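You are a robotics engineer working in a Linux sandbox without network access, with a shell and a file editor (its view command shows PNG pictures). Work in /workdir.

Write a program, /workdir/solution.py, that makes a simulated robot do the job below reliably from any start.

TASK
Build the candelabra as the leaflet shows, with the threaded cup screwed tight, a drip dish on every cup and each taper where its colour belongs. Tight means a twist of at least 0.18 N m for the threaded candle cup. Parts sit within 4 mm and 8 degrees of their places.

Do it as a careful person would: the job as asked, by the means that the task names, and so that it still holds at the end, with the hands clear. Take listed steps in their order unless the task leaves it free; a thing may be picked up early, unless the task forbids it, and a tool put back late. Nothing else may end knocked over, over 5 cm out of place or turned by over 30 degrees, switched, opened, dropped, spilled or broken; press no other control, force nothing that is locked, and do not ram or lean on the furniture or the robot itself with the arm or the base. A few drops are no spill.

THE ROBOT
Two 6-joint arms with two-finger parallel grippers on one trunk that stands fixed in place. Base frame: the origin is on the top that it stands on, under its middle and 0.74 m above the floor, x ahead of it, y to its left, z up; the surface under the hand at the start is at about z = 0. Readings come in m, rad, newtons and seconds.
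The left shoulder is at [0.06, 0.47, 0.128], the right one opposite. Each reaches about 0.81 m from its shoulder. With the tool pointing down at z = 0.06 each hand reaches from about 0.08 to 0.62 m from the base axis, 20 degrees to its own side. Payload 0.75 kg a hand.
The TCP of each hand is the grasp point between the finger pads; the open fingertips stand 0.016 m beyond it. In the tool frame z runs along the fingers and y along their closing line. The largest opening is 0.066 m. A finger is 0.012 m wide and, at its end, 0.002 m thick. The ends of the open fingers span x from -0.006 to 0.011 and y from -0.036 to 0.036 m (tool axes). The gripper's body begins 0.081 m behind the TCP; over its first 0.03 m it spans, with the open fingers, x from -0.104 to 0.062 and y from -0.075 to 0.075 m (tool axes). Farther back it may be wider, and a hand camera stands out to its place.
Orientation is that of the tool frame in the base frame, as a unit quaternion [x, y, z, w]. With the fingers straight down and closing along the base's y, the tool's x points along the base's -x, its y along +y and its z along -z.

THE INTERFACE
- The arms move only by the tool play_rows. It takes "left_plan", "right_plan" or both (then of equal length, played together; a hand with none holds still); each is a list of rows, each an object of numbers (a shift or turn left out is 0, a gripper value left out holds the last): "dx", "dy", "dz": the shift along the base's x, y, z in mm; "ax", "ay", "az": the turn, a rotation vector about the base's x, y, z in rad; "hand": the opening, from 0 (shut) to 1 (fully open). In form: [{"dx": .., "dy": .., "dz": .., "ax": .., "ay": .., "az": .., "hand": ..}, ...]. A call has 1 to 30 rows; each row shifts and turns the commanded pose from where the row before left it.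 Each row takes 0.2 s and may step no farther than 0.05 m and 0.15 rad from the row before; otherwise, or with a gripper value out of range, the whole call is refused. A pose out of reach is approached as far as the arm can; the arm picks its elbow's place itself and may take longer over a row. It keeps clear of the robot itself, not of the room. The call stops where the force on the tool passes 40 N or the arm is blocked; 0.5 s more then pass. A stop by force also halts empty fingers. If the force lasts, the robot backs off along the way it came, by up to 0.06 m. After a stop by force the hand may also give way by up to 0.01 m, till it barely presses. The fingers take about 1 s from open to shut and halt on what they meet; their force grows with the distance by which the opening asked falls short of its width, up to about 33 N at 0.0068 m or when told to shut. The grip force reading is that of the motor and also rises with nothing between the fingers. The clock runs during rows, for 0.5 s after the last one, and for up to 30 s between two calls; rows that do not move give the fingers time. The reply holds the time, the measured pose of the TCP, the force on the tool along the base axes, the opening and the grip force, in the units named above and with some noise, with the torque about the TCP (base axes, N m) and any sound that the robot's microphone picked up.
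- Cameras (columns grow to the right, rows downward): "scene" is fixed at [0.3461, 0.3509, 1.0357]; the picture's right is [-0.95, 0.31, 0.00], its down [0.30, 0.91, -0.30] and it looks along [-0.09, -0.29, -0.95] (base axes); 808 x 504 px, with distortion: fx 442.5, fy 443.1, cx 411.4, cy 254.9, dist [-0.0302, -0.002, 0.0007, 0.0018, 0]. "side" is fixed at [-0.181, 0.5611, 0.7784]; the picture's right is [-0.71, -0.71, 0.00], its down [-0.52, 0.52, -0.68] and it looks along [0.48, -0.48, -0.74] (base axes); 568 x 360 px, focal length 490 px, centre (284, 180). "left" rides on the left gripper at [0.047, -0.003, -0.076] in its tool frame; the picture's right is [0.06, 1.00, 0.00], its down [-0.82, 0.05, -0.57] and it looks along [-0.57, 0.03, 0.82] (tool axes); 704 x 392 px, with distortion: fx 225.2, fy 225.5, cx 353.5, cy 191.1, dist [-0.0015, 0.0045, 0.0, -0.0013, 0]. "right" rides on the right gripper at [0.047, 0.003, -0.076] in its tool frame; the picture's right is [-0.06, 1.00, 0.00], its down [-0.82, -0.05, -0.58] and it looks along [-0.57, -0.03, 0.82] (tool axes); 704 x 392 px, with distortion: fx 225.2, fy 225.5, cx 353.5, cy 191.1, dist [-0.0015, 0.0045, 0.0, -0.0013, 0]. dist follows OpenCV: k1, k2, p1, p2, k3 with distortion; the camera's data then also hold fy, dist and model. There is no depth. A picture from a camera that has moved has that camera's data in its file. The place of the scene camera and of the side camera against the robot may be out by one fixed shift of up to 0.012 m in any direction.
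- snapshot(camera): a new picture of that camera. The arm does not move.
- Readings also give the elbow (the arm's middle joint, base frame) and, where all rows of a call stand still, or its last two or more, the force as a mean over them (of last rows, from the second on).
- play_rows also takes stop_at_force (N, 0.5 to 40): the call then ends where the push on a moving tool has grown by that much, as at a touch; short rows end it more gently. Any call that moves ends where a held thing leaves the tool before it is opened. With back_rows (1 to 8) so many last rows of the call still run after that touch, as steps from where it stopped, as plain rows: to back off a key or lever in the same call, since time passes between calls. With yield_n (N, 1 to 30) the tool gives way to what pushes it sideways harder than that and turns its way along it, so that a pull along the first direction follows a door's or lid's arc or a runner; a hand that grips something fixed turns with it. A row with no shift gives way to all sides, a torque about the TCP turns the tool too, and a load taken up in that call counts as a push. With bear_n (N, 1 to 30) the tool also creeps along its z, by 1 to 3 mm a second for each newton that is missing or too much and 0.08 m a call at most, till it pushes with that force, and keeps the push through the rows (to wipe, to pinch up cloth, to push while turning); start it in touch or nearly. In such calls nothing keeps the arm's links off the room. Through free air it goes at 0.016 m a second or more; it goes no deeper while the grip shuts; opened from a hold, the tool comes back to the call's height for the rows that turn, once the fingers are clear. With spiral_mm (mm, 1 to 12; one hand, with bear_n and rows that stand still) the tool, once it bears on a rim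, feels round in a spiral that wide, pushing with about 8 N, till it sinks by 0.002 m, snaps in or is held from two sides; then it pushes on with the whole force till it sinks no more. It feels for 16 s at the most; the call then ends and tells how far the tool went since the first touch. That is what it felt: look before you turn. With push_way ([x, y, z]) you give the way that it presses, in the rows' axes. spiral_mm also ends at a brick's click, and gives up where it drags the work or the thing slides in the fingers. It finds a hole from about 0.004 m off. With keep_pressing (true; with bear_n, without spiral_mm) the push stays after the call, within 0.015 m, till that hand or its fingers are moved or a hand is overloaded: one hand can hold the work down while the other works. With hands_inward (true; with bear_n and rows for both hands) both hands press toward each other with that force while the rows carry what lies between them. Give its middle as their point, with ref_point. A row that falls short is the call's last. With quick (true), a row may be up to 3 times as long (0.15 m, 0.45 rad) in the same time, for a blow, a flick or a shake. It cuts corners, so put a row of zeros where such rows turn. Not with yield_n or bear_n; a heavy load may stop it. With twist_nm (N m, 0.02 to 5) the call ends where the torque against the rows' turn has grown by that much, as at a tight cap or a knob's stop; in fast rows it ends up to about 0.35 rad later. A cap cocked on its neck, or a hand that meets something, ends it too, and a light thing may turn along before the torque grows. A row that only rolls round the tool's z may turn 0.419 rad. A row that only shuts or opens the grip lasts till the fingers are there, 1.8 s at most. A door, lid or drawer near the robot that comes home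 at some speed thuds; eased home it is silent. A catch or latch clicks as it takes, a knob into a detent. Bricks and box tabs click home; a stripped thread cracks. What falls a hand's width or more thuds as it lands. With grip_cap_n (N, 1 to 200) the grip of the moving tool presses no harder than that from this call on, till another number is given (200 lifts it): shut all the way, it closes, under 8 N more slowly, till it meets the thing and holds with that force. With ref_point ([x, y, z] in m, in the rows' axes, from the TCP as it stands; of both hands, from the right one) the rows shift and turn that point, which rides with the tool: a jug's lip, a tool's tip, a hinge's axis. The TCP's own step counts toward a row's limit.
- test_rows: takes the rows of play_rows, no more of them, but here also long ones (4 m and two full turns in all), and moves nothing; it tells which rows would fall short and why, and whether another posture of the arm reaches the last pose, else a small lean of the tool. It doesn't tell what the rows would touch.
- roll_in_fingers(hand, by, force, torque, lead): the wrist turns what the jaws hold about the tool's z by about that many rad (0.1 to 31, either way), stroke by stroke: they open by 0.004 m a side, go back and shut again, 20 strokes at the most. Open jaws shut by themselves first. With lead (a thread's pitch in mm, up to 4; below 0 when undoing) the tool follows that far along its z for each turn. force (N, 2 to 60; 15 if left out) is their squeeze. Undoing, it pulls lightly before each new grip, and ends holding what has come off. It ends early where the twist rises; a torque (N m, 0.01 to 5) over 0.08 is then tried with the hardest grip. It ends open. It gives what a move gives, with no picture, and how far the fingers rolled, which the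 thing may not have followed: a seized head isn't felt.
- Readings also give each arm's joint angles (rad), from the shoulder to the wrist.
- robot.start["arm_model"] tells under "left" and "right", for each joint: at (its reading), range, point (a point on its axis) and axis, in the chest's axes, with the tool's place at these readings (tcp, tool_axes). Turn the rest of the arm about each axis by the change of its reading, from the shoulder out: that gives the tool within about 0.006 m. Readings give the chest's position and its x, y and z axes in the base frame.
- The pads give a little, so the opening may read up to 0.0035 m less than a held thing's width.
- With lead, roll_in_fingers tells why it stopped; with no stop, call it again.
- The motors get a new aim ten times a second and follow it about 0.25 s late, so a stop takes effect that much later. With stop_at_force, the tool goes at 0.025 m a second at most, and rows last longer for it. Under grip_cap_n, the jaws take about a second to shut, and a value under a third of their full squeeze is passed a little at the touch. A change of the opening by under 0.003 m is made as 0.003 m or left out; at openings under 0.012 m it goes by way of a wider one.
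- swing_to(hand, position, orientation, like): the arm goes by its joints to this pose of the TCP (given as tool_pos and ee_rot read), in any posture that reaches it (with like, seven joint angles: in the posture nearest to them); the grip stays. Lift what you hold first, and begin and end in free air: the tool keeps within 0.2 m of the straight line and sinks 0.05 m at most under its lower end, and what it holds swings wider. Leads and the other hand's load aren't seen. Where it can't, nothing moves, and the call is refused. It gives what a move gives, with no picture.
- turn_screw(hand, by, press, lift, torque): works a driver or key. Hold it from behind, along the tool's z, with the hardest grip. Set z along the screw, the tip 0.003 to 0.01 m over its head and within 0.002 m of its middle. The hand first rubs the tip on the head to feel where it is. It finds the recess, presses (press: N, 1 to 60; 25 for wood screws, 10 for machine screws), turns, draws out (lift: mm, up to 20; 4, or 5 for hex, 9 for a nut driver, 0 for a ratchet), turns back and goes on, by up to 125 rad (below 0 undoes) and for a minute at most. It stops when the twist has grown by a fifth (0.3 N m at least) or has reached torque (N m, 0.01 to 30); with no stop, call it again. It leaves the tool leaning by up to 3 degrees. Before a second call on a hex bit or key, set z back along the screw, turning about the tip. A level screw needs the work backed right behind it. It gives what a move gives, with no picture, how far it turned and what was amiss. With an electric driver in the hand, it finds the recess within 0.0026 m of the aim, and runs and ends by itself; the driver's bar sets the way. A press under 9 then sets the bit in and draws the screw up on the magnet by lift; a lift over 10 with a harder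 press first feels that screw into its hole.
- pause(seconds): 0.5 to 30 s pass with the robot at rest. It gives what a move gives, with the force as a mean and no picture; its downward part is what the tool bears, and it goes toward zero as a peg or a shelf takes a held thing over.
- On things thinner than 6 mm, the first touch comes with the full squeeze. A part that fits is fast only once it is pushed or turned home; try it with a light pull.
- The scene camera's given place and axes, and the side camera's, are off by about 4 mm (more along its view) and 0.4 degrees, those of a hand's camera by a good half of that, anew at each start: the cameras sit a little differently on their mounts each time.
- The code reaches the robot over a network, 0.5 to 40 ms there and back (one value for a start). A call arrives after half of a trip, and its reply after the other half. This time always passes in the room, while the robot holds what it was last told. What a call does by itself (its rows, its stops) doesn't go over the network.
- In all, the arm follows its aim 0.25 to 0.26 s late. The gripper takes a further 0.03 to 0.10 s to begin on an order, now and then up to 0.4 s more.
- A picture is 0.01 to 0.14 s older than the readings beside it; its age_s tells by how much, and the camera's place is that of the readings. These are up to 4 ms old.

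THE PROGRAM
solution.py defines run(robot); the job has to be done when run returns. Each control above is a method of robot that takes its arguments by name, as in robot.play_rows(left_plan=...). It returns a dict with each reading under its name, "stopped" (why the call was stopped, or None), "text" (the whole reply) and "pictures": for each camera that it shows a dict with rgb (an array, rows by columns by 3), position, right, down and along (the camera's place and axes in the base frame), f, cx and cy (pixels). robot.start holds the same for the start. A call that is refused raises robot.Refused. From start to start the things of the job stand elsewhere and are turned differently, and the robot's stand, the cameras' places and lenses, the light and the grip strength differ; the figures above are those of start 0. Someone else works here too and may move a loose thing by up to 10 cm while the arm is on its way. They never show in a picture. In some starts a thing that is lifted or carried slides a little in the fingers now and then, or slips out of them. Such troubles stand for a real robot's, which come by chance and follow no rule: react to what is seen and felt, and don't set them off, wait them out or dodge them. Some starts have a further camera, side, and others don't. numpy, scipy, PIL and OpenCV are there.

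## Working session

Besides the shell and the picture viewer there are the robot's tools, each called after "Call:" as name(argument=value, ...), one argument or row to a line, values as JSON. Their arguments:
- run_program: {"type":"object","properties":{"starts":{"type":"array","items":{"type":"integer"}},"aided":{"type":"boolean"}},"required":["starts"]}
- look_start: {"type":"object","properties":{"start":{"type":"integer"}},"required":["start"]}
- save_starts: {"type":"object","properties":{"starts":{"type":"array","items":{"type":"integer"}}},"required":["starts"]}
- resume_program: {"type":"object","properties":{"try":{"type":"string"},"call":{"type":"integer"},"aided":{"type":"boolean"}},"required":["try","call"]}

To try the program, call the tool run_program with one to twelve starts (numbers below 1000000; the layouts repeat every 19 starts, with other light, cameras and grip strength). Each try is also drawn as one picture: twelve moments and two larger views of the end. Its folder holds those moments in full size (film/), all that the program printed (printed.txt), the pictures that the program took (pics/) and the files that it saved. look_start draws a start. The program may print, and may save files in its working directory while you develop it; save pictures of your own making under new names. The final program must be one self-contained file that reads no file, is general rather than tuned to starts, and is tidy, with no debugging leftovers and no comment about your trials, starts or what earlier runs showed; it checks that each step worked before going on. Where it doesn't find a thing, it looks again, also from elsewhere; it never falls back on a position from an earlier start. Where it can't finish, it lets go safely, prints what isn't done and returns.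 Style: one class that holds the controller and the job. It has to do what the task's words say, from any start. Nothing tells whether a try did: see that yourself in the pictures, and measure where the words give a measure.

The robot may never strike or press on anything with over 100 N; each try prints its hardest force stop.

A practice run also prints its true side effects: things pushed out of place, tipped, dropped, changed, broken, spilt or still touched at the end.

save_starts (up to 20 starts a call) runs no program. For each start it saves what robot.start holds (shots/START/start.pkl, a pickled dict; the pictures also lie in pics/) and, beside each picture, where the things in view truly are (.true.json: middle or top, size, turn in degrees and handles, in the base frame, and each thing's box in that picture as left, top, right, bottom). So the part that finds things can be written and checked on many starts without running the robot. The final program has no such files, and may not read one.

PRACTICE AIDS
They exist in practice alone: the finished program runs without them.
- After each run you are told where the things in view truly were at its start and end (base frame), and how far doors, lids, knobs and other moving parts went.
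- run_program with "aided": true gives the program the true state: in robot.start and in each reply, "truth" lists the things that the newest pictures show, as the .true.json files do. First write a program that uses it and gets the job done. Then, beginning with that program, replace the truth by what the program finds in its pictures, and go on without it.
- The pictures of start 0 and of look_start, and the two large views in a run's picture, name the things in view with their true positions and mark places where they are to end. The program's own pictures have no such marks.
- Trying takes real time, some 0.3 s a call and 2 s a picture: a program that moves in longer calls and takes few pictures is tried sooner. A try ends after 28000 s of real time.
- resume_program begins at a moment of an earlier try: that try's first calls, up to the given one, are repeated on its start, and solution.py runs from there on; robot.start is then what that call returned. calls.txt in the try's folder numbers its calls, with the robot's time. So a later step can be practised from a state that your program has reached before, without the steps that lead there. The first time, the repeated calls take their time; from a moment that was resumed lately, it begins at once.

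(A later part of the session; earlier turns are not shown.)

```bash
cd /workdir && cat src/p5.py
```

```text
    # Moving.  A move that goes wrong raises RuntimeError, from which the job recovers.

    def play(self, hand, poses, opening=None, touching=False, **options):
        """Commands the tool through poses; tells whether nothing stopped it, as only a `touching` move may be."""
        twists = []
        for before, after in zip([hand.command, *poses], poses):
            twist = difference(after, before)
            count = int(max(np.linalg.norm(twist[:3]) / 0.048, np.linalg.norm(twist[3:]) / 0.14)) + 1
            twists += [twist / count] * count
        rows = [dict(zip(("dx", "dy", "dz", "ax", "ay", "az"), map(float, twist * ROW_UNITS))) for twist in twists]
        if opening is not None:
            rows[0]["hand"] = min(opening * MM / FULL_OPENING, 1.0)
        for first in range(0, len(rows), 30):
            if not self.accept(hand, self.robot.play_rows(**{hand.name + "_plan": rows[first:first + 30]}, **options)):
                if touching:
                    return False
                raise RuntimeError(f"the {hand.name} arm was stopped on its way")
        hand.command = poses[-1]
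        return True

    def accept(self, hand, reply):
        """Takes in the reply to a hand's move; tells whether the move went as commanded."""
        for each in self.hands:
            self.read(each, reply)
        hand.stop = reply["stopped"] or "out of reach" * ("out of reach" in reply["text"])
        if hand.stop:
            self.note("accept", hand.stop)
            hand.command, hand.headings, hand.bias = hand.reading, np.zeros(6), np.zeros(6)
        part = self.part_in(hand)
        if part and hand.grasp and (not self.holds(hand) or "left the tool" in hand.stop):
            self.lose(part, fallen=True)
            hand.grasp = None
            raise RuntimeError(f"the {part.kind} slipped out of the fingers")
        return not hand.stop

    def part_in(self, hand):
        return next((thing for thing in self.things if thing.parent is hand), None)

    @staticmethod
    def holds(hand):
        return -5 < hand.gap / MM - hand.grasp.width < 4

    @staticmethod
    def aim_for(hand, angles):
        """Where the soft joints have to be sent to come to these readings."""
        load = np.r_[0, gravity_load(*arm_chain(hand.shoulder, angles)), 0]
        return angles + hand.bias - JOINT_SAG * load + hand.headings * (JOINT_FRICTION + LOAD_FRICTION * np.abs(load))

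    def follow(self, hand, postures, **options):
        """Moves through joint readings, and learns by how much the joints fall short of them."""
        aims, farthest = [], hand.angles
        for after in postures:
            turned = (np.abs(after - farthest) > LEAST_REVERSAL) & (np.sign(after - farthest) != hand.headings)
            hand.headings, hand.bias = np.where(turned, np.sign(after - farthest), hand.headings), hand.bias * ~turned
            farthest = np.where(hand.headings * (after - farthest) > 0, after, farthest)
            aims += [self.aim_for(hand, angles) for angles in ([after] if aims else [hand.angles, after])]
        if self.play(hand, [arm_chain(hand.shoulder, aim)[0] for aim in aims], **options) and not options.get("touching"):
            hand.bias = np.clip(hand.bias + farthest - hand.angles, -0.04, 0.04)

    def fix_command(self, hand):
        """Names the pose that the arm is to hold, since the one that rows count from changes with a stop or a push."""
        tool = arm_chain(hand.shoulder, self.aim_for(hand, hand.angles))[0]
        try:
            reply = self.robot.swing_to(hand=hand.name, position=tool[:3, 3].tolist(), like=hand.joints.tolist(),
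                                        orientation=Rotation.from_matrix(tool[:3, :3]).as_quat().tolist())
        except self.robot.Refused:
            return
        hand.command = tool
        self.accept(hand, reply)

    def angles_for(self, hand, tool):
        """The joint readings at which the tool truly has this pose."""
        errors = self.state[hand.index]
        angles = arm_angles(hand.shoulder + errors[BASE], tool @ shift(*-errors[TOOL]))
        angles = angles - self.joint_errors(hand, angles) @ errors[:BASE.start]
        backlash = np.clip(hand.backlash + (angles - hand.angles) / 0.005, -1, 1)
        return angles + errors[BACKLASH] * (backlash - hand.backlash)

    def glide(self, hand, tool, step=12 * MM, **options):
        """Moves the tool along a straight line."""
        start = self.pose_of(hand)
        twist = difference(tool, start)
        count = int(max(np.linalg.norm(twist[:3]) / step, np.linalg.norm(twist[3:]) / 0.06)) + 1
        postures = [self.angles_for(hand, nudged(start, twist * (row + 1) / count)) for row in range(count)]
        self.follow(hand, postures, **options)

    def reach(self, hand, tool, tolerance):
        """Comes down to a pose and makes up for what the soft joints fall short, but doesn't push on what stops it."""
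        bias, miss = hand.bias, np.inf
        for _ in range(4):
            self.glide(hand, tool)
            tool = shift(0, 0, min((self.pose_of(hand) - tool)[2, 3], 0)) @ tool  # going back up would overshoot
            before, miss = miss, np.linalg.norm((self.pose_of(hand) - tool)[:3, 3])
            if miss < tolerance or miss > max(0.8 * before, 2.5 * MM):
                break
        if miss > tolerance + 2 * MM:
            hand.bias = bias
            self.follow(hand, [hand.angles], touching=True)
        if miss > 6 * MM:
            raise RuntimeError(f"something is in the {hand.name} hand's way")

    def trim(self, hand, offset):
        """Shifts the tool a little, coming in from the same side each time so that the joints stick alike."""
        goal = shift(*offset) @ hand.command
        sideways = np.cross([0, 0, 1], goal[:3, 3] - hand.shoulder)
        back = 3 * MM * sideways / np.linalg.norm(sideways) + [0, 0, 8 * MM]
        self.play(hand, [shift(*share * back) @ goal for share in (1, 1, 0.4, 0, 0)])

    def sink(self, hand, depth, sideways=(0, 0)):
        """Lowers the tool slowly without turning its aim."""
        shares = np.linspace(0, 1, int(depth / (2.6 * MM)) + 2)[1:]
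        poses = [shift(*share * np.r_[sideways, -depth]) @ hand.command for share in shares]
        return self.play(hand, poses, touching=True)

    def lower(self, hand, goal, firmly_below=0.0):
        """Lowers the held part to a pose, or till it meets something; gives the height that is left.

        Only within `firmly_below` of the goal, where the part slides in a guide, is it pushed on past a first check.
        """
        def miss():
            return difference(goal, self.pose_of(self.part_in(hand)))[:3]

        checks, steered = 0, np.zeros(2)
        while checks <= 2 * (4 * MM < -miss()[2] < firmly_below) and -miss()[2] > 1.2 * MM:
            before = miss()
            depth = np.clip(-before[2], 3 * MM, 5 * MM)
            sideways = np.clip(steered + 0.5 * before[:2], -3 * MM, 3 * MM) - steered
            steered += sideways
            moved_on = self.sink(hand, depth, sideways)
            self.note("down", np.r_[miss(), 0, 0, 0])
            checks += 3 * (not moved_on) + ((miss() - before)[2] < 0.3 * depth)
        return -miss()[2]

    def roll(self, hand, angle, pace=0.13, lead=0.0, **options):
        """Rolls the tool about its own axis; tells whether nothing stopped it."""
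        angles = np.linspace(0, angle, int(abs(angle) / pace) + 2)[1:]
        return self.play(hand, [hand.command @ shift(0, 0, lead * each) @ turn(0, 0, each) for each in angles],
                         touching=True, **options)

    def rise(self, hand, height):
        """Lifts the tool straight up, as far as the arm's reach allows."""
        while height > 5 * MM and self.angles_for(hand, shift(0, 0, height) @ self.pose_of(hand))[2] < 0.35:
            height -= 5 * MM
        self.glide(hand, shift(0, 0, height) @ self.pose_of(hand))

    def set_opening(self, hand, opening, force=GRIP_FORCE):
        self.play(hand, [hand.command], opening, touching=True, grip_cap_n=force)

    def travel(self, hand, tool, opening=None):
        """Takes the tool to a pose by a way that keeps clear of everything known."""
        hand.bias = np.zeros(6)
        self.fix_command(hand)
        postures = self.free_way(hand, self.angles_for(hand, tool), opening)
        if postures is None:
            raise RuntimeError(f"the {hand.name} arm has no free way")
        hand.free_height = 0.0
        self.follow(hand, postures, opening=opening)
        hand.free_height = tool[2, 3]

    # Planning.

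    def layout(self):
        """The kind and pose of everything that isn't in a hand, by id."""
        return {id(thing): (thing.kind, self.pose_of(thing)) for thing in self.known() + self.fixtures
                if self.lineage(thing)[-1].kind != "hand"}

    @staticmethod
    def obstacles(layout, without=None, extra=np.zeros((0, 3))):
        clouds = [moved(pose, shape_of(kind).cloud) for key, (kind, pose) in layout.items() if key != id(without)]
        return cKDTree(np.vstack([extra, *clouds]), balanced_tree=False)

    def other(self, hand):
        return self.hands[hand is self.hands[0]]

    def arm_shell(self, hand):
        """Points on the outside of an arm as it stands."""
        tool, points, _ = self.true_chain(hand)
        spheres = np.vstack([placed(tool, hand_spheres(66)), link_spheres(points)])
        return np.vstack([spheres[:, :3] + spheres[:, 3:] * way for way in (*np.eye(3), *-np.eye(3))])

    def free_way(self, hand, goal, opening):
        """Postures, one to a row, that lead to the goal without touching anything."""
        obstacles = self.obstacles(self.layout(), extra=self.arm_shell(self.other(hand)))
        spheres = hand_spheres(max(int(hand.gap / MM), opening or 0))
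        for thing in self.known():
            if self.lineage(thing)[-1] is hand:
                cloud = moved(inverse(self.pose_of(hand)) @ self.pose_of(thing), shape_of(thing.kind).cloud[::4])
                spheres = np.vstack([spheres, np.c_[cloud, np.zeros(len(cloud))]])
        errors = hand.joint_errors @ self.state[hand.index][:BASE.start]
        floor = self.top * (self.foot.local is None)

        def room(angles):
            tool, points, _ = arm_chain(hand.shoulder, angles + errors)
            gripper = placed(tool, spheres)
            most = min(headroom(gripper) - floor, body_room(angles), 0.035)
            return clearance(obstacles, np.vstack([gripper, link_spheres(points)]), most)

        random = np.random.default_rng(len(self.setbacks))
        for tight in (False, True):
            out, back = (self.way_out(hand, end, room, random) if tight else [end] for end in (hand.angles, goal))
            ways, rooms = self.detours(hand, out[-1], back[-1], random), [(room(end[-1]), end[-1]) for end in (out, back)]
            if not tight and min(gap for gap, _ in rooms) < 0.02:
                continue
            for wanted in (0.03, 0.018, 0.01):
                for way in ways:
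                    postures = np.vstack([np.linspace(before, after, int(self.rows_between(before, after)) + 2)[1:]
                                          for before, after in zip(way, way[1:])])
                    checks = np.vstack([postures[:-1], (postures + np.vstack([way[0], postures[:-1]])) / 2])
                    if all(room(angles) > min(wanted, *(gap - 3 * MM + 0.004 * self.rows_between(angles, end) for gap, end in rooms))
                           for angles in random.permutation(checks)):
                        return [*out[1:], *postures, *back[-2::-1]]
        return None

    def way_out(self, hand, angles, room, random):
        """Postures that lead from a tight spot to more room, in small steps."""
        way = [angles]
        while len(way) < 10 and room(way[-1]) < 0.03:
            tool = arm_chain(hand.shoulder, way[-1])[0]
            twists = np.vstack([np.eye(6)[2], random.normal(size=(30, 6))]) * [1, 1, 1, 3, 3, 3]
            steps = [arm_angles(hand.shoulder, nudged(tool, 8 * MM * twist / np.linalg.norm(twist[:3]))) for twist in twists]
            steps = [step for step in steps if strain(hand, step) < np.inf and self.rows_between(way[-1], step) < 1]
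            best = max(steps, key=room, default=way[-1])
            if room(best) < room(way[-1]) + 0.5 * MM:
                break
            way.append(best)
        return way

    def detours(self, hand, start, goal, random):
        """Ways between two postures, the shortest first: the straight one, and others by one or two postures."""
        ends = [arm_chain(hand.shoulder, angles)[0] for angles in (start, goal, (start + goal) / 2)]
        ways = [[start, goal]]
        for scale in np.linspace(0.2, 1.0, 120):
            lifts = random.normal([0, 0, 0.1, 0, 0, 0], [0.07, 0.07, 0.06, 0.15, 0.15, 0.15], (2, 6)) * scale
            vias = [arm_angles(hand.shoulder, nudged(end, lift)) for end, lift in zip(ends, [*lifts, lifts.sum(axis=0)])]
            ways += [[start, *chosen, goal] for chosen in (vias[:1], vias[1:2], vias[2:], vias[:2])
                     if all(strain(hand, via) < np.inf for via in chosen)]
        return sorted(ways, key=lambda way: sum(self.rows_between(*leg) for leg in zip(way, way[1:])))

    @staticmethod
    def rows_between(before, after):
        """Enough rows for a move of the joints that no row is too long or turns too far."""
        step = np.abs(after - before)
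        return max(np.linalg.norm(step * [0.65, 0.65, 0.5, 0.15, 0.2, 0]) / 0.04, np.linalg.norm(step) / 0.095)

    def postures_for(self, hand, tools):
        """About the joint readings for poses of the tool, good enough to judge them by."""
        return arm_angles(hand.shoulder, tools) - self.state[hand.index][:6]

    def site(self, kind, pose, grasps, lift, obstacles):
        """The ways to take or leave a part at a pose: for each hand and grasp, a bound on the cost and the best way."""
        tools = pose @ spins_of(kind)[None] @ np.array([grasp.pose for grasp in grasps])[:, None]
        slant = np.where(tools[..., 2, 2] < -0.45, 4 * tools[..., 2, 1] ** 2, np.inf)
        slant += sum(3 * np.exp(-np.linalg.norm((tools - tool) * [2, 2, 2, 25], axis=(2, 3))) for tool in self.setbacks)
        costs = np.array([slant + sum(strain(hand, self.postures_for(hand, shift(0, 0, z) @ tools)) for z in (0, lift))
                          for hand in self.hands])

        @lru_cache(maxsize=None)
        def best(side, index):
            hand, spheres, result = self.hands[side], hand_spheres(grasps[index].opening), (np.inf, None)
            for spin in np.argsort(costs[side, index]):
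                cost, tool = costs[side, index, spin], tools[index, spin]
                if cost >= result[0]:
                    break
                swept = np.vstack([placed(shift(0, 0, z) @ tool, spheres) for z in (0, 0.012, lift / 2, lift)])
                if headroom(swept) < 0.2 * MM or headroom(swept[swept[:, 3] > 0]) < 2 * MM:
                    continue
                links = link_spheres(arm_chain(hand.shoulder, arm_angles(hand.shoulder, tool))[1])
                own = clearance(surface_of(kind), placed(inverse(pose), swept), 10 * MM)
                room = clearance(obstacles, np.vstack([swept, links]), 20 * MM) if own > 2.5 * MM else 0
                if room > 3 * MM:
                    sight = moved(tool, np.outer(np.linspace(0.35, 0.8, 6), CAMERA_PLACE))
                    cost += 4 * (obstacles.query(sight, distance_upper_bound=0.01)[0].min() < 7 * MM)
                    cost += [20, 20, 1.5] @ np.exp(-np.array([own / 1.5, room / 3, headroom(swept) / 1.5]) / MM)
                    result = min(result, (cost, tool), key=lambda way: way[0])
            return result

        return Record(pose=pose, grasps=grasps, bounds=costs.min(axis=2), best=best)

    def transfer(self, part, source, target, seating=False):
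        """The best way to take a part from one site to another with one hand, if there is any."""
        dislikes = np.array([grasp.dislike + (grasp.blindness if seating else 0) for grasp in source.grasps])
        bounds, best = dislikes + source.bounds / 2 + target.bounds, Record(cost=np.inf)
        for side, index in zip(*np.unravel_index(np.argsort(bounds, axis=None), bounds.shape)):
            if bounds[side, index] >= best.cost:
                break
            first, take = source.best(side, index)
            second, give = target.best(side, index) if take is not None else (np.inf, None)
            if dislikes[index] + first / 2 + second < best.cost:
                best = Record(cost=dislikes[index] + first / 2 + second, hand=self.hands[side], part=part, take=take,
                              grasp=source.grasps[index], source=source.pose, seating=seating,
                              target=give @ inverse(take) @ source.pose)
        return best if best.cost < np.inf else None

    def stands(self, kind, tilt, obstacles):
        """Free poses on the table for a part tilted by so many degrees: some that both hands reach, some for each."""
        spots = np.array([shift(x, y, 0) for x in np.arange(0.08, 0.56, 0.02) for y in np.arange(-0.46, 0.47, 0.02)])
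        yaws = range(0, 360, 45) if tilt else range(0, 180, 30) if kind in BRANCHES else (0,)
        rests = np.array([turn(0, 0, yaw * DEGREE) @ grounded(kind, turn(tilt * DEGREE, 0, 0)) for yaw in yaws])
        cloud, flat = shape_of(kind).cloud, cKDTree(obstacles.data[obstacles.data[:, 2] < 0.3, :2])
        outlines = np.array([moved(rest, cloud[::len(cloud) // 30])[:, :2] for rest in rests])
        room = flat.query(spots[:, None, None, :2, 3] + outlines, distance_upper_bound=0.08)[0].min(axis=2)
        tools = spots[:, None] @ np.array([spin @ shift(0, 0, 0.05) @ pointing(lean * DEGREE)
                                           for spin in spins_of("cup")[::4] for lean in (10, 35)])
        left, right = (strain(hand, self.postures_for(hand, tools)).min(axis=1) for hand in self.hands)
        crowding = 40 * np.maximum(0.08 - room, 0).mean(axis=1) + 2 * np.abs(spots[:, 1, 3])
        crowding[room.max(axis=1) < 0.03] = np.inf
        poses = []
        for cost in ([left + right] * 3 + [3 * left, 3 * right]) * (1 if tilt else 2) + [3 * left, 3 * right]:
            best = np.argmin(cost + crowding)
            if cost[best] + crowding[best] < np.inf:
                poses += list(spots[best] @ rests[room[best] >= 0.03])
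                crowding[np.linalg.norm((spots - spots[best])[:, :2, 3], axis=1) < 0.06] = np.inf
        return poses

    def route(self, part, seat, lift, layout, stops):
        """Transfers that bring a part to its seat, with so many stops on the table; None if there are none."""
        @lru_cache(maxsize=None)
        def site(place, purpose):
            return self.site(part.kind, poses[place], grasps_of(part.kind, purpose), HOVER, obstacles)

        @lru_cache(maxsize=None)
        def leg(start, end):
            purposes = ("carry", "turn") if upright[start] and upright[end] else ("turn",)
            return next(filter(None, (self.transfer(part, site(start, each), site(end, each)) for each in purposes)), None)

        @lru_cache(maxsize=None)
        def last(start):
            purpose = "screw" if part.kind == "cup" else "carry" if upright[start] else "turn"
            if upright[start] or part.kind == "taper":
                return self.transfer(part, site(start, purpose), goal(purpose), seating=True)
            return None

        @lru_cache(maxsize=None)
        def goal(purpose):
            return self.site(part.kind, seat, grasps_of(part.kind, purpose), lift, obstacles)

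        poses, obstacles = [layout[id(part)][1]], self.obstacles(layout, without=part)
        if stops:
            poses += self.stands(part.kind, 0, obstacles)
            poses += self.stands(part.kind, max(RESTS[part.kind][:2]), obstacles) if poses[0][2, 2] < 0.9 else []
        upright, places = [pose[2, 2] > 0.9 for pose in poses], range(1, len(poses))
        routes = [[[last(0)]],
                  ([leg(0, stop), last(stop)] for stop in places if last(stop)),
                  ([leg(0, first), leg(first, stop), last(stop)] for first in places if leg(0, first)
                   for stop in islice(filter(last, places), 3))][stops]
        return min(islice(filter(all, routes), 8), key=self.cost_of, default=None)

    @staticmethod
    def cost_of(route):
        return sum(leg.cost + (4 if leg.part.kind == "taper" and not leg.seating else 2) for leg in route) if route else np.inf
```

```bash
cd /workdir && cat src/p3.py; sed -n 1,75p src/p1.py
```

```text
def grounded(kind, attitude):
    """The pose in which a thing that is turned so touches the table, with its middle over the origin."""
    shape = shape_of(kind)
    x, y, _ = moved(attitude, shape.middle)
    return shift(-x, -y, -moved(attitude, shape.vertices)[:, 2].min()) @ attitude


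def rests_of(kind, fallen):
    """For each way in which a kind of thing may rest, its poses over the origin of the table."""
    if kind == "leaflet":
        return [[turn(0, 0, yaw * DEGREE) for yaw in range(-40, 40, 2)]]
    ways = []
    for tilt in RESTS.get(kind, (0,))[:None if fallen else 1]:
        rest = shift(0, 0, 8 * MM * (kind == "taper" and tilt == 0)) @ grounded(kind, turn(tilt * DEGREE, 0, 0))
        span = 2 * np.pi if tilt % 180 else np.pi * (kind in (*BRANCHES, "rack"))
        ways.append([turn(0, 0, yaw) @ rest for yaw in np.arange(0, span + 0.01, 9 * MM / shape_of(kind).radius)])
    return ways


def likely_poses(view, to_camera, colours, kind, rests, count):
    """The poses on the table in which a shape covers its colour best, and no more than that."""
    shape = shape_of(kind)
    step = (8 if kind == "leaflet" else 3) * MM
    spots = np.stack(np.meshgrid(*[np.arange(low, high, step) for low, high in TABLE], [0.0]), axis=-1).reshape(-1, 3)
    inside = shape.cloud[np.linspace(0, len(shape.cloud) - 1, 48).astype(int)]
    nearby = cv2.dilate(colours, np.ones((7, 7), np.uint8))
    middles = moved(to_camera, spots + moved(rests[0], shape.middle) * [kind == "leaflet", 0, 1])
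    pixels = np.clip(project(view, middles), 0, view.size - 1).astype(int)
    spots = spots[in_picture(view, middles, 0) & (nearby[pixels[:, 1], pixels[:, 0]] > 0.4)][:30000]
    if not len(spots):
        return []
    ways = ring(1, 0, 16)
    scores = []
    for rest in rests:
        cloud = moved(rest, shape.cloud)
        around = cloud[(cloud @ ways.T).argmax(axis=0)] + 9 * MM * ways
        probes = np.vstack([moved(rest, inside), around]) @ to_camera[:3, :3].T
        values = sample(colours, project(view, np.float32(moved(to_camera, spots)[:, None] + probes)))
        scores.append(values[:, :len(inside)].mean(axis=1) - 0.8 * values[:, len(inside):].mean(axis=1))
    best, scores, poses = np.argmax(scores, axis=0), np.max(scores, axis=0), []
    while len(poses) < count and scores.max() > 0.15:
        peak = scores.argmax()
        poses.append(shift(*spots[peak]) @ rests[best[peak]])
        scores[np.linalg.norm(spots - spots[peak], axis=1) < 15 * MM] = 0
    return poses


def align(view, colours, shape, pose, prior, screens):
    """Fits a shape to the picture from a pose in the camera's frame that is known to the covariance `prior`."""
    line = contour(view, shape, pose, screens, most=150)
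    if line.rim.sum() < 12:
        return None
    motion = pixel_jacobian(view, pose, line.points)
    values, vectors = np.linalg.eigh(prior)
    root, twist = vectors * np.sqrt(np.maximum(values, 0)), np.zeros(6)
    blur = np.sqrt(((motion @ root) ** 2).sum(axis=(1, 2)).mean())
    if blur > 1.2:
        pixels, random, draw = project(view, moved(pose, line.points)), np.random.default_rng(0), np.zeros(6)
        for scale, count in ((1.4, 60 * blur ** 2), (min(1.0, 4 / blur), 500), (min(0.5, 1.5 / blur), 300)):
            draws = np.vstack([draw, draw + scale * random.standard_normal((int(min(count, 6000)), 6))])
            shifts = np.float32(draws @ root.T) @ np.float32(motion.reshape(-1, 6).T)
            scores = likeness(view, colours, line, np.float32(pixels) + shifts.reshape(len(draws), -1, 2))
            draw = draws[np.argmax(scores - 0.004 * (draws ** 2).sum(axis=1))]
        twist = root @ draw
    for reaches in ((4, 3, 3), (2, 2, 2)):
        line = contour(view, shape, nudged(pose, twist), screens)
        if line.rim.sum() < 12:
            return None
        for reach in reaches:
            weight, pull, agreement, support = edge_evidence(view, nudged(pose, twist), line, reach)
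            pull = pull + weight @ twist
            twist = prior @ np.linalg.solve(np.eye(6) + weight @ prior, pull)
    pose = nudged(pose, twist)
    pixels = project(view, moved(pose, line.points))[None]
    inner = pixels[:, line.rim] - 1.5 * line.normals[line.rim]
    return Record(pose=pose, weight=weight, pull=pull - weight @ twist, agreement=agreement, size=line.rim.sum(),
                  support=support, score=likeness(view, colours, line, pixels)[0], colour=sample(colours, inner).mean(),
                  table=sample(view.colours["table"], inner).mean())


@lru_cache(maxsize=None)
def hand_spheres(opening):
    """Spheres (x, y, z, radius) that cover the gripper, for an opening in whole mm."""
    shape = shape_of("first finger")
    finger = np.vstack([shape.vertices, shape.cloud[np.unique(np.round(shape.cloud / (7 * MM)), axis=0, return_index=True)[1]]])
    finger = np.c_[finger + [0, opening * MM / 2, 0], np.zeros(len(finger))]
    spheres = [finger, finger * [1, -1, 1, 1], [[0, 0, z, 0.04] for z in (-0.14, -0.17, -0.2)]]
    for box in (((-32, 32), (-75, 75), (-125, -76)), ((-104, -30), (-28, 28), (-150, -81)),
                ((30, 66), (-25, 25), (-120, -66))):
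        grid = np.meshgrid(*[np.linspace(low + 10, high - 10, (high - low) // 20 + 1) for low, high in box], [14])
        spheres.append(np.stack(grid, axis=-1).reshape(-1, 4) * MM)
    return np.vstack(spheres)


def link_spheres(points):
    """Spheres that cover the upper arm and the forearm."""
    centres = np.vstack([np.linspace(points[1], points[2], 8), np.linspace(points[2], points[3], 9)])
    return np.c_[centres, np.full(len(centres), 0.045)]


def placed(pose, spheres):
    return np.c_[moved(pose, spheres[:, :3]), spheres[:, 3]]


def clearance(obstacles, spheres, most=0.04):
    """The smallest gap between the spheres and the obstacles, up to `most`."""
    for radius in np.unique(spheres[:, 3])[::-1]:
        if most > 0:
            gaps = obstacles.query(spheres[spheres[:, 3] == radius, :3], distance_upper_bound=radius + most)[0] - radius
            most = min(most, gaps.min())
    return most


def headroom(spheres):
    """The smallest gap between the spheres and the table."""
    return (spheres[:, 2] - spheres[:, 3]).min()


@lru_cache(maxsize=None)
def surface_of(kind):
    return cKDTree(shape_of(kind).cloud)


def body_room(angles):
    """How far the hand keeps from its own shoulder, and the wrist from the waist's axis, beyond what they must."""
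    _, lean, bend, roll, pitch, _ = np.moveaxis(angles, -1, 0)
    across = UPPER_ARM[0] * np.cos(bend) - UPPER_ARM[2] * np.sin(bend)
    along = UPPER_ARM[0] * np.sin(bend) + UPPER_ARM[2] * np.cos(bend) + FOREARM
    palm = np.sqrt(across ** 2 + along ** 2 + 0.13 ** 2
                   + 2 * 0.13 * (across * np.sin(pitch) * np.cos(roll) + along * np.cos(pitch)))
    return np.minimum(palm - 0.18, across * np.cos(lean + bend) + along * np.sin(lean + bend) - 0.06)


def strain(hand, angles):
    """How awkward a posture is, or each of many; infinite beyond the joints' limits."""
    angles = angles * [-np.sign(hand.shoulder[1]), 1, 1, 1, 1, 1]
    margins, room = np.minimum(angles - JOINT_LOW, JOINT_HIGH - angles), body_room(angles) - 0.015
    cost = np.exp(-np.abs(margins) / [0.08, 0.2, 0.2, 0.2, 0.2, 0.2]) + [0, 0, 0, 0.15, 0, 0.08] * angles ** 2
    return np.where(np.minimum(margins.min(axis=-1), room) < 0, np.inf, cost.sum(axis=-1) + np.exp(-np.abs(room) / 0.02))


@lru_cache(maxsize=None)
def grasps_of(kind, purpose):
    """The ways to hold a part in order to "carry", "screw" or "turn" it, as poses of the tool in its frame."""
    def grasp(frame, tilt, depth, width, dislike, slack=20):
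        pose = frame @ pointing(tilt * DEGREE) @ shift(-2 * MM * (purpose != "screw"), 0, depth * MM - FINGERTIP)
        sight = inverse(pose)[:3, 3] - CAMERA_PLACE
        off_centre = np.arccos(sight @ CAMERA_AXIS / np.linalg.norm(sight)) / DEGREE
        return Record(pose=pose, point=frame[:3, 3], width=width, dislike=dislike, force=force,
                      opening=min(width + slack, int(FULL_OPENING / MM)),
                      blindness=np.exp((off_centre - 31) / 3) if off_centre < 35 else np.inf)

    width, heights, standing, lying = GRIPS[kind]
    force = HARDEST_GRIP if kind == "foot" or kind in BRANCHES and purpose == "turn" else GRIP_FORCE
    if purpose == "screw":
        return [grasp(shift(0, 0, heights[0] * MM), 0, standing, width, 0)]
    if purpose == "carry":
        return [grasp(turn(0, 0, azimuth * DEGREE) @ shift(0, 0, height * MM), tilt, standing, width,
                      0.2 * rank + ((tilt - (15 if kind == "taper" else 25)) / 25) ** 2 + 0.5 * (azimuth / 90) ** 2)
                for rank, height in enumerate(heights) for tilt in (-20, 0, 15, 27, 40, 46, 52)
                for azimuth in (range(-90, 90, 10) if kind in BRANCHES else (0,))]
    if kind in BRANCHES:
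        by_cup = [grasp(shift(BRANCHES[kind] * MM, 0, 35 * MM) @ turn(0, 0, azimuth * DEGREE), tilt, 10, 27, 1 + tilt / 50)
                  for azimuth in (-90, 90) for tilt in (0, 15, 27, 40)]
        return by_cup + [grasp(shift(x * MM, 0, 18 * MM) @ turn(roll * DEGREE, 0, 0), tilt, 6, 7, 2 + abs(tilt) / 50, 13)
                         for x in (-35, 35) for roll in (-140, -102, -60, -40, 40, 60, 102, 140) for tilt in (-20, 0, 20)]
    grasps = [grasp(shift(0, 0, heights[0] * MM), side * tilt, depth, width, abs(tilt - 45) / 50 + (slack < 20), slack)
              for side in (1, -1) for tilt in (35, 45, 55, 70, 90, 110, 135, 180)
              for depth, slack in ((lying, 20), (lying / 2, 12))]
    if kind == "cup":
        grasps += [grasp(shift(0, 0, 23 * MM) @ turn(side * np.pi / 2, 0, 0), 0, 10, 46, 2) for side in (1, -1)]
    return grasps


@lru_cache(maxsize=None)
def spins_of(kind):
    """The turns about its own axis that leave a part as it is."""
    return np.array([turn(0, 0, angle * DEGREE) for angle in range(0, 360, 180 if kind in BRANCHES else 10)])
"""Builds the candelabra of the leaflet with a two-armed robot.

The parts are found by their colour and outline, and their known shapes are then fitted to the edges
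in the pictures.  One Kalman filter holds the poses of the parts together with the errors of the arms
and cameras, so that a hand can be steered by what its own camera sees.
"""
from functools import lru_cache
from itertools import islice
from types import SimpleNamespace as Record

import cv2
import numpy as np
from scipy.spatial import cKDTree
from scipy.spatial.transform import Rotation

MM = 0.001
DEGREE = np.pi / 180

# The arms: waist (limits counted towards the trunk), shoulder, elbow, forearm roll, wrist pitch, wrist roll.
UPPER_ARM = np.array([0.0595, 0.0, 0.3])
FOREARM = 0.3
HAND_LENGTH = 0.2
JOINT_LOW = np.array([-1.6, -1.45, 0.5, -2.4, 0.3, -2.9])
JOINT_HIGH = np.array([1.315, 1.15, 2.95, 2.4, 2.1, 2.9])
JOINT_READINGS = [0, 1, 3, 4, 5, 6]

# The soft joints: rad by which one trails its aim, and rad more of that and of sag for each N m that it bears.
JOINT_FRICTION = np.array([3, 9, 3, 2.5, 4, 3]) * 0.001
LOAD_FRICTION = np.array([0, 1.65, 1.5, 0, 0, 0]) * 0.001
LEAST_REVERSAL = np.array([1, 6, 1, 1, 1, 1]) * 0.001  # a joint that is turned back jumps by about this much
JOINT_SAG = np.array([0, 3.6, 2.2, 7, 0, 0]) * 0.001
FULL_OPENING = 66 * MM
FINGERTIP = 16 * MM
CAMERA_PLACE, CAMERA_AXIS = np.array([47, 0, -76]) * MM, np.array([-0.57, 0, 0.82])  # roughly, in the tool's frame
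ROW_UNITS = np.array([1000, 1000, 1000, 1, 1, 1])

# Errors of an arm: joint offsets, sag, backlash, a part that wanders with the posture, base and tool.
ARM_SPREAD = 0.001 * np.array([25, 25, 25, 30, 30, 60, 8, 15, 30, 30, 2, 2, 2, 2, 2, 2,
                               2, 2, 3, 4, 4, 5, 4, 4, 3, 2, 2, 2])
BACKLASH, WANDER, BASE, TOOL = slice(10, 16), slice(16, 22), slice(22, 25), slice(25, 28)

# Colours as stretches between two values of log red/green, log blue/green and log brightness, all
# taken against the green of the table.
COLOURS = {
    "table": [((0.02, 0.01, -0.5), (0.0, 0.0, 0.0)), ((-0.03, -0.02, 0.0), (0.06, 0.03, 0.35))],
    "grey": [((0.19, 0.10, -0.1), (0.26, 0.13, 0.5))],
    "dark": [((0.22, 0.13, -1.2), (0.23, 0.13, -0.3))],
    "white": [((0.25, 0.11, 0.45), (0.26, 0.14, 0.9))],
    "blue": [((0.04, 0.28, 0.1), (0.14, 0.22, 0.0)), ((0.04, 0.27, 0.5), (0.17, 0.19, 0.45))],
    "pink": [((0.64, 0.17, 0.0), (0.38, 0.18, 0.4)), ((0.64, 0.17, 0.2), (0.48, 0.14, -0.2))],
    "cream": [((0.32, 0.0, 0.1), (0.29, 0.07, 0.7))],
    "brass": [((0.52, -0.42, 0.1), (0.3, -0.1, 0.6)), ((0.45, -0.3, -0.2), (0.32, -0.14, -0.1)),
              ((0.48, -0.42, 0.4), (0.3, -0.3, 0.5))],
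    "wood": [((0.54, -0.13, 0.0), (0.42, -0.05, -0.3)), ((0.52, -0.14, 0.2), (0.38, -0.06, 0.4))],
}
FINEST_STEP = 0.4 * MM  # outlines so near that a pixel is finer than this are judged in coarser steps
COLOUR_SPREAD = np.array([0.05, 0.05, 0.22], np.float32)

TABLE = ((-0.07, 0.72), (-0.6, 0.62))  # the stretch of x and of y in which things are looked for
THINGS = [("leaflet", "white"), ("foot", "brass"), ("long arm", "brass"), ("short arm", "brass"), ("cup", "brass"),
          ("bead", "white"), ("collar", "blue"), ("taper", "pink"), ("taper", "pink"), ("taper", "blue"),
          ("taper", "blue"), ("taper", "cream"), ("rack", "wood"), *[("dish", "grey")] * 5]

BRANCHES = {"long arm": 110, "short arm": 80}  # the arms of the candelabra, with the mm from hub to cup

# The tilts (degrees) at which a thing comes to rest: as it is laid out, and after a fall.
RESTS = {"long arm": (0, 102, 180), "short arm": (0, 102, 180), "bead": (0, 90), "cup": (90, 0, 180),
         "dish": (0, 90, 180), "taper": (0, 90)}

# How a part is held: its width there, the heights on its axis at which it may be taken, and how far
# behind the fingertips that place lies when it stands and when it lies (mm).
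GRIPS = {"foot": (40, (62,), 8, 8), "long arm": (36, (11,), 7, 7), "short arm": (36, (11,), 7, 7),
         "bead": (39, (12,), 8, 11), "collar": (43, (6.5,), 3.5, 3.5), "cup": (27, (35,), 11, 12),
         "dish": (53, (7.5,), 3.5, 3.5), "taper": (19, (62, 48, 80, 100), 14, 6)}
GRIP_FORCE, HARDEST_GRIP = 20, 200
```

```bash
cd /workdir && sed -n 75,179p src/p1.py | grep -n "^def \|^[A-Z]" ; sed -n 95,289p src/p2.py; cat src/dev.py; cat dv.py
```

```text
1:GRIP_FORCE, HARDEST_GRIP = 20, 200
2:HOVER = 60 * MM
3:BEST_STAND = (0.29, 0.03)  # where both hands reach all round the candelabra
4:SNUG_TORQUE, TIGHT_TORQUE = 0.16, 0.27  # N m; tight is well over the 0.18 asked for, to cover the reading's error
5:THREAD_LEAD = 0.2 * MM  # for each rad
8:def shift(x, y, z):
14:def turn(x, y, z):
21:def inverse(pose):
25:def moved(pose, points):
29:def nudged(pose, twist):
36:def difference(pose, other):
42:def carry(lever):
49:def both(pose):
54:def spread(across, up=0.0, tilt=0.0, spin=0.0):
59:def pointing(tilt):
64:def arm_chain(shoulder, angles):
77:def arm_jacobian(tool, points, axes):
81:def arm_angles(shoulder, tool):
95:def gravity_load(tool, points, axes):
    ends = np.c_[quads.ravel(), np.roll(quads, -1, axis=1).ravel()]
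    key = same[ends].min(axis=1) * len(vertices) + same[ends].max(axis=1)
    order = np.argsort(key, kind="stable")
    order = order[same[ends[order, 0]] != same[ends[order, 1]]]
    shared = np.flatnonzero(np.diff(key[order]) == 0)
    faces = np.c_[order[shared], order[shared + 1]] // 4
    creased = (normals[faces[:, 0]] * normals[faces[:, 1]]).sum(axis=1) < np.cos(28 * DEGREE)
    low, high = vertices.min(axis=0), vertices.max(axis=0)
    mirrors = (corners[..., 2].min(axis=1) == 0) & (normals[:, 2] > -0.5) & (kind == "dish")  # these faces look like the table
    return Record(vertices=vertices, quads=quads, normals=normals, centres=corners.mean(axis=1), faces=faces,
                  mirrors=mirrors,
                  edges=ends[order[shared]], creased=creased, middle=(low + high) / 2,
                  radius=np.linalg.norm(high - low) / 2,
                  cloud=surface_points(corners, (10 if kind in ("leaflet", "trunk", "plinth") else 4) * MM))


def make_view(picture):
    """A picture with its lens, its gradients and its colours against the table's green."""
    rgb = picture["rgb"].astype(np.float32)
    image, soft = cv2.GaussianBlur(rgb, (0, 0), 0.7), cv2.GaussianBlur(rgb, (0, 0), 1.2)
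    across, down = cv2.Sobel(soft, -1, 1, 0) / 8, cv2.Sobel(soft, -1, 0, 1) / 8
    red, green, blue = np.moveaxis(np.log(image + 5), 2, 0)
    tints = np.dstack([red - green, blue - green, green])
    table = (tints[..., 0] < -0.1) & (tints[..., 1] < -0.05) & (tints[..., 1] > -0.45)
    tints -= np.median(tints[table], axis=0) if table.mean() > 0.01 else np.float32([-0.25, -0.17, 5.0])
    return Record(image=image, tints=tints, size=np.array(rgb.shape[1::-1]), colours={},
                  gradients=np.dstack([(a * b).sum(axis=2) for a, b in ((across, across), (across, down), (down, down))]),
                  focal=np.array([picture["f"], picture.get("fy", picture["f"])]),
                  centre=np.array([picture["cx"], picture["cy"]]) - 0.5, lens=np.array(picture.get("dist", np.zeros(5))))


def camera_pose(picture):
    pose = shift(*picture["position"])
    left, _, right = np.linalg.svd(np.array([picture["right"], picture["down"], picture["along"]], float).T)
    pose[:3, :3] = left @ right
    return pose


def colour_map(view, colour):
    """For each pixel, how likely it shows the colour rather than the table or anything else."""
    def closeness(name):
        nearest = np.inf
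        for start, end in np.float32(COLOURS[name]) / COLOUR_SPREAD:
            offset, way = view.tints / COLOUR_SPREAD - start, end - start
            offset -= np.clip(offset @ way / (way @ way), 0, 1)[..., None] * way
            nearest = np.minimum(nearest, np.einsum("ijk,ijk->ij", offset, offset))
        return np.exp(-nearest / 2)

    if "table" not in view.colours:
        view.colours["table"] = closeness("table")
    if colour not in view.colours:
        own = closeness(colour)
        view.colours[colour] = own / (own + view.colours["table"] + 0.08)
    return view.colours[colour]


def project(view, points):
    """The pixels of points that are given in the camera's frame."""
    depth = np.maximum(points[..., 2], 1e-3)
    x, y = points[..., 0] / depth, points[..., 1] / depth
    k1, k2, p1, p2, k3 = view.lens
    square = np.minimum(x * x + y * y, 4)
    gain = 1 + square * (k1 + square * (k2 + square * k3))
    return np.stack([x * gain + 2 * p1 * x * y + p2 * (square + 2 * x * x),
                     y * gain + 2 * p2 * x * y + p1 * (square + 2 * y * y)], axis=-1) * view.focal + view.centre


def in_picture(view, points, border=4):
    pixels = project(view, points)
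    return (points[..., 2] > 0.02) & (pixels > border).all(axis=-1) & (pixels < view.size - border - 1).all(axis=-1)


def sample(image, pixels):
    return cv2.remap(image, np.float32(pixels), None, cv2.INTER_LINEAR, borderMode=cv2.BORDER_CONSTANT)


def screen(shape, pose):
    """The faces of a shape that look at the camera; `pose` is in the camera's frame."""
    normals = shape.normals @ pose[:3, :3].T
    corners = moved(pose, shape.vertices)[shape.quads]
    offsets = (normals * corners.mean(axis=1)).sum(axis=1)
    front = (offsets < 0) & (corners[..., 2] > 0.005).all(axis=1)
    flat = corners[front, :, :2] / corners[front, :, 2:]
    return Record(flat=flat, low=flat.min(axis=1), high=flat.max(axis=1), normals=normals[front], offsets=offsets[front])


def hidden(screens, points):
    """Which points, given in the camera's frame, lie behind one of the screens."""
    result = np.zeros(len(points), bool)
    flat = points[:, :2] / points[:, 2:]
    for faces in screens:
        if not len(faces.flat):
            continue
        near = np.flatnonzero(((flat > faces.low.min(axis=0)) & (flat < faces.high.max(axis=0))).all(axis=1) & ~result)
        x, y = flat[near, :1], flat[near, 1:]
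        point, face = np.nonzero((x >= faces.low[:, 0]) & (x <= faces.high[:, 0])
                                 & (y >= faces.low[:, 1]) & (y <= faces.high[:, 1]))
        point, corners = near[point], faces.flat[face]
        sides, arrows = np.roll(corners, -1, axis=1) - corners, flat[point, None] - corners
        inside = (sides[..., 0] * arrows[..., 1] - sides[..., 1] * arrows[..., 0] <= 1e-12).all(axis=1)
        share = faces.offsets[face] / np.minimum((points[point] * faces.normals[face]).sum(axis=1), -1e-12)
        result[point[inside & ((1 - share) * np.linalg.norm(points[point], axis=1) > 1.2 * MM)]] = True
    return result


def uncovered(view, screens):
    """Which pixels no screen covers."""
    free = np.ones(view.size[::-1], np.float32)
    for faces in screens:
        for corners in project(view, np.dstack([faces.flat, np.ones(faces.flat.shape[:2])])):
            cv2.fillConvexPoly(free, np.int32(np.clip(corners, -4000, 4000) * 8), 0, shift=3)
    return free


def over_table(view, eye):
    """Which pixels have the table behind them."""
    flat = (np.dstack(np.meshgrid(*map(np.arange, view.size))) - view.centre) / view.focal
    rays = flat @ eye[:3, :2].T + eye[:3, 2]
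    spots = eye[:2, 3] + rays[..., :2] * eye[2, 3] / np.maximum(-rays[..., 2:], 1e-6)
    low, high = np.transpose(TABLE)
    return ((spots > low) & (spots < high)).all(axis=2)


def contour(view, shape, pose, screens, most=400):
    """Visible points on a shape's silhouette and creases, with their outward normals in the picture."""
    front = ((((inverse(pose)[:3, 3] - shape.centres) * shape.normals).sum(axis=1) > 0) & ~shape.mirrors)[shape.faces]
    rim = front[:, 0] != front[:, 1]
    vertices = moved(pose, shape.vertices)
    chosen = np.flatnonzero((rim | front[:, 0] & shape.creased) & (vertices[shape.edges, 2] > 0.02).all(axis=1))
    ends = project(view, vertices)[shape.edges[chosen]]
    inside = (ends.max(axis=1) > 0).all(axis=1) & (ends.min(axis=1) < view.size).all(axis=1)
    chosen, ends = chosen[inside], ends[inside]
    lengths = np.minimum(np.linalg.norm(ends[:, 1] - ends[:, 0], axis=1), 400) + 1e-9
    step = max(2.0, lengths.sum() / most / 2)
    marks = np.arange(step / 2, lengths.sum(), step)
    which = np.searchsorted(np.cumsum(lengths), marks)
    share = ((np.cumsum(lengths)[which] - marks) / lengths[which])[:, None]
    chosen = chosen[which]
    start, end = vertices[shape.edges[chosen, 0]], vertices[shape.edges[chosen, 1]]
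    points = start * share + end * (1 - share)
    keep = in_picture(view, points)
    keep[keep] = ~hidden([screen(shape, pose), *screens], points[keep])
    chosen, points, tangents = chosen[keep], points[keep], (end - start)[keep]
    pixels = project(view, points)
    normals = (project(view, points + 1e-3 * tangents) - pixels)[:, ::-1] * [1, -1]
    normals /= np.linalg.norm(normals, axis=1, keepdims=True) + 1e-12
    outward = shape.normals[shape.faces[chosen]].sum(axis=1) @ pose[:3, :3].T
    normals[((project(view, points + 1e-5 * outward) - pixels) * normals).sum(axis=1) < 0] *= -1
    beside = points + np.c_[2 * normals / view.focal * points[:, 2:], np.zeros(len(points))]
    grain = np.maximum(FINEST_STEP * view.focal[0] / points[:, 2], 1)
    return Record(points=moved(inverse(pose), points), normals=normals, grain=grain, rim=rim[chosen],
                  outline=rim[chosen] & (shape.mirrors.any() | ~hidden([screen(shape, pose)], 3 * beside)))


def likeness(view, colours, line, pixels):
    """Scores placings (rows of pixels) of a contour by the colour step and the edge along it."""
    inner, outer = (sample(colours, pixels + side * line.grain[:, None] * line.normals) for side in (-1.3, 1.7))
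    x, y = line.normals.T
    strength = np.einsum("ijk,jk->ij", sample(view.gradients, pixels), np.float32(np.c_[x * x, 2 * x * y, y * y]))
    edge = np.sqrt(np.clip(strength, 0, 100)) / 10
    step = (inner - outer) @ line.outline / max(line.outline.sum(), 0.2 * len(x))
    return (step + edge[:, line.rim].sum(axis=1) / max(line.rim.sum(), 1)) / 2


def nearest_edges(view, pixels, normals, reach):
    """How far along its normal the likeliest edge lies from each pixel, and how strong that edge is."""
    steps = np.arange(-reach - 1, reach + 1.01, 0.5)
    lines = pixels[:, None] + steps[:, None] * normals[:, None]
    profile = sum(sample(view.image, lines + side * normals[:, None, ::-1] * [1, -1]) for side in (-1, 0, 1)) / 3
    slope = np.linalg.norm(profile[:, 2:] - profile[:, :-2], axis=2)
    before, peak, after, steps = slope[:, :-2], slope[:, 1:-1], slope[:, 2:], steps[2:-2]
    merit = ((peak >= before) & (peak > after)) * np.minimum(peak, 40) * np.exp(-0.5 * (steps / (0.6 * reach)) ** 2)
    best = np.arange(len(merit)), merit.argmax(axis=1)
    fraction = (before - after)[best] / np.minimum((before - 2 * peak + after)[best], -1e-6)
    return steps[best[1]] + 0.25 * np.clip(fraction, -1, 1), np.where(merit[best] > 0, peak[best], 0)


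def pixel_jacobian(view, pose, points):
    """How the pixels of a shape's points move with a twist of its pose."""
    seen = moved(pose, points)
    by_shift = np.stack([project(view, seen + 1e-6 * axis) - project(view, seen) for axis in np.eye(3)], axis=2) * 1e6
    return np.dstack([by_shift, np.cross((seen - pose[:3, 3])[:, None], by_shift)])


def edge_evidence(view, pose, line, reach):
    """The normal equations that pull a contour onto the picture's edges, and the share that lies on them."""
    points, grain = moved(pose, line.points), line.grain[:, None]
    gaps, strengths = nearest_edges(view, project(view, points), grain * line.normals, reach)
    weights = np.clip((strengths - 3) / 12, 0, 1) / (1 + (gaps / (0.3 * reach)) ** 2) ** 2
    rows = np.einsum("ij,ijk->ik", line.normals / grain, pixel_jacobian(view, pose, line.points))
    slack = 0.8 + 0.15 * MM * view.focal[0] / points[:, 2] / line.grain
    agreement = ((np.abs(gaps) < slack) & (strengths > 4))[line.rim].sum() / max(line.rim.sum(), 1)
    return rows.T @ (rows * weights[:, None]), rows.T @ (gaps * weights), agreement, weights.mean()




# ---- development tail
import pickle, time, traceback, os
def fmt(v):
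    if isinstance(v,np.ndarray) and v.shape==(6,): return '[%.1f %.1f %.1f | %.1f %.1f %.1f]'%(*(v[:3]*1000),*np.degrees(v[3:]))
    if isinstance(v,np.ndarray): return str(np.round(v,3).tolist())
    return '%.2f'%v if isinstance(v,float) else str(v)
LOG=open('log.txt','w');RESUME=None
class Tap:
    def __init__(s,robot): s.r=robot;s.start=robot.start;s.n=0;s.t=0;s.Refused=robot.Refused;s.calls=[];s.last=None
    def __getattr__(s,name):
        def call(**kw):
            s.n+=1;r=getattr(s.r,name)(**kw);s.t=r.get('time_s',s.t);s.last=r
            s.calls.append((s.n,name,kw,{k:v for k,v in r.items() if k!='pictures'}))
            return r
        return call
def say(*v):
    LOG.write('%d %.0fs '%(TAP.n,TAP.t)+' '.join(map(fmt,v))+'\n');LOG.flush()
class Dev(CandelabraBuilder):
    def note(s,*v): s.flush();say(*v)
    def dump(s): return {k:x for k,x in s.__dict__.items() if k not in('robot','pending')}
    def view_of(s,camera):
        s.flush();v=super().view_of(camera);pic=dict(TAP.last['pictures'][camera.kind]);pic['rgb']=cv2.imencode('.png',pic['rgb'])[1]
        pickle.dump((s.dump(),camera,pic,TAP.last.get('truth')),open('look%03d.pkl'%TAP.n,'wb'));s.pending=(TAP.n,v,TAP.last.get('truth'));return v
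    def flush(s):
        if not getattr(s,'pending',None): return
        n,v,T=s.pending;s.pending=None
        LOG.write('   look %d %s: '%(n,v.camera.kind)+' '.join('%s%s%.0f'%(t.kind[:3],'+' if v.fits[id(t)].good else '!',v.fits[id(t)].agreement*100) for t in s.things if v.fits.get(id(t)))+(' MISSING '+','.join(t.kind for t in s.missing()) if s.missing() else '')+'\n')
    def play(s,*a,**k): s.flush();return super().play(*a,**k)
    def advance(s):
        pickle.dump(s.dump(),open('chk%03d.pkl'%TAP.n,'wb'));say('CHK');return super().advance()
def run(robot):
    global TAP
    TAP=Tap(robot);t0=time.time();c0=time.process_time()
    try:
        if RESUME:
            b=Dev.__new__(Dev);d=pickle.load(open(RESUME[0],'rb'));b.__dict__.update(d[0] if isinstance(d,tuple) else d);b.robot=TAP;TAP.n=RESUME[1];b.survey=lambda:None
            del b.survey;AGAIN(b)
        else: b=Dev(TAP);MAIN(b)
        b.flush()
    except Exception: say(traceback.format_exc());print(traceback.format_exc()[-600:])
    pickle.dump(TAP.calls,open('calls.pkl','wb'));pickle.dump(b.dump(),open('end.pkl','wb'))
    say('real %.0f cpu %.0f'%(time.time()-t0,time.process_time()-c0))
def MAIN(b): b.build()
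def AGAIN(b): b.work()
import pickle,json,time,sys,glob
for f in sorted(glob.glob('/workdir/src/p?.py')): pass
exec(compile(''.join(open(f).read() for f in sorted(glob.glob('/workdir/src/p?.py'))),'/workdir/all.py','exec'))
from truth import truth
from mont import mont
np.set_printoptions(precision=2,suppress=True,linewidth=170)
TN={'foot':'candelabra foot','long arm':'long candelabra arm','short arm':'short candelabra arm','bead':'china bead','collar':'china collar','dish':'drip dish','cup':'threaded candle cup'}
def tname(t): return t.colour+' taper' if t.kind=='taper' else TN.get(t.kind)
def terr(T,thing,pose):
    c=moved(pose,shape_of(thing.kind).middle);d=[np.linalg.norm((c-t['centre'])[:2]) for t in T if t['name']==tname(thing)]
    return min(d)*1000 if d else -1
def overlay(b,view,s=1):
    im=cv2.resize(np.uint8(view.image[:,:,::-1]),None,fx=s,fy=s,interpolation=cv2.INTER_CUBIC);S=b.screens(view);E=inverse(b.pose_of(view.camera))
    for t in b.known()+(view.camera.parent.fingers if view.camera.parent else []):
        P=E@b.pose_of(t);l=contour(view,shape_of(t.kind),P,[f for k,f in S.items() if k!=id(t)]);f=view.fits.get(id(t))
        for x,y in (project(view,moved(P,l.points))+.5)*s-.5: im[int(y+.5):int(y+.5)+1+(s>2),int(x+.5):int(x+.5)+1+(s>2)]=(255,0,0) if f is None else (255,0,255) if f.good else (0,0,255)
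    return im
import os
def rundir(r): return sorted(glob.glob(f'/workdir/runs/{r}*'))[0] if not os.path.isdir(str(r)) else r
def load(run,n,study=True):
    d,cam,pic,T=pickle.load(open(f'{rundir(run)}/look{n:03d}.pkl','rb'));b=CandelabraBuilder.__new__(CandelabraBuilder);b.__dict__.update(d)
    pic['rgb']=cv2.imdecode(pic['rgb'],-1);v=make_view(pic);v.camera=cam;v.fits={};v.rgb=pic['rgb'];v.truth=T
    if study: b.study(v)
    return b,v
def looks(run): return sorted(int(f[f.rindex('look')+4:-4]) for f in glob.glob(rundir(run)+'/look*.pkl'))
def zoom(b,v,point,half,size=300,plain=False,flip=False):
    X=moved(inverse(b.pose_of(v.camera)),np.array(point));c=project(v,X);r=half*v.focal[0]/X[2];s=size/2/r
    im=cv2.warpAffine(v.rgb[:,:,::-1],np.array([[s,0,size/2-c[0]*s],[0,s,size/2-c[1]*s]]),(size,size),flags=cv2.INTER_CUBIC)
    if not plain:
      S=b.screens(v);E=inverse(b.pose_of(v.camera))
      for t in b.known()+(v.camera.parent.fingers if v.camera.parent else []):
        P=E@b.pose_of(t);l=contour(v,shape_of(t.kind),P,[f for k,f in S.items() if k!=id(t)]);f=v.fits.get(id(t))
        for (x,y),rim in zip((project(v,moved(P,l.points))-c)*s+size/2,l.rim):
            if 0<x<size-1 and 0<y<size-1: im[int(y):int(y)+2,int(x):int(x)+2]=(255,255,0) if f is None else ((255,0,255) if rim else (255,0,0)) if f.good else (0,0,255)
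    return im
def mid(b,t): return moved(b.pose_of(t),shape_of(t.kind).middle)
_load=load
def load(run,n,study=True):
    b,v=_load(run,n,False)
    for t in b.things: t.__dict__.setdefault('seen_closely',True);t.__dict__.setdefault('step',None)
    b.__dict__.setdefault('top',.17)
    if study: b.study(v)
    return b,v
_load2=load
def load(run,n,study=True):
    b,v=_load2(run,n,False)
    if 'fixtures' not in b.__dict__: b.fixtures=[b.trunk]
    if study: b.study(v)
    return b,v
```

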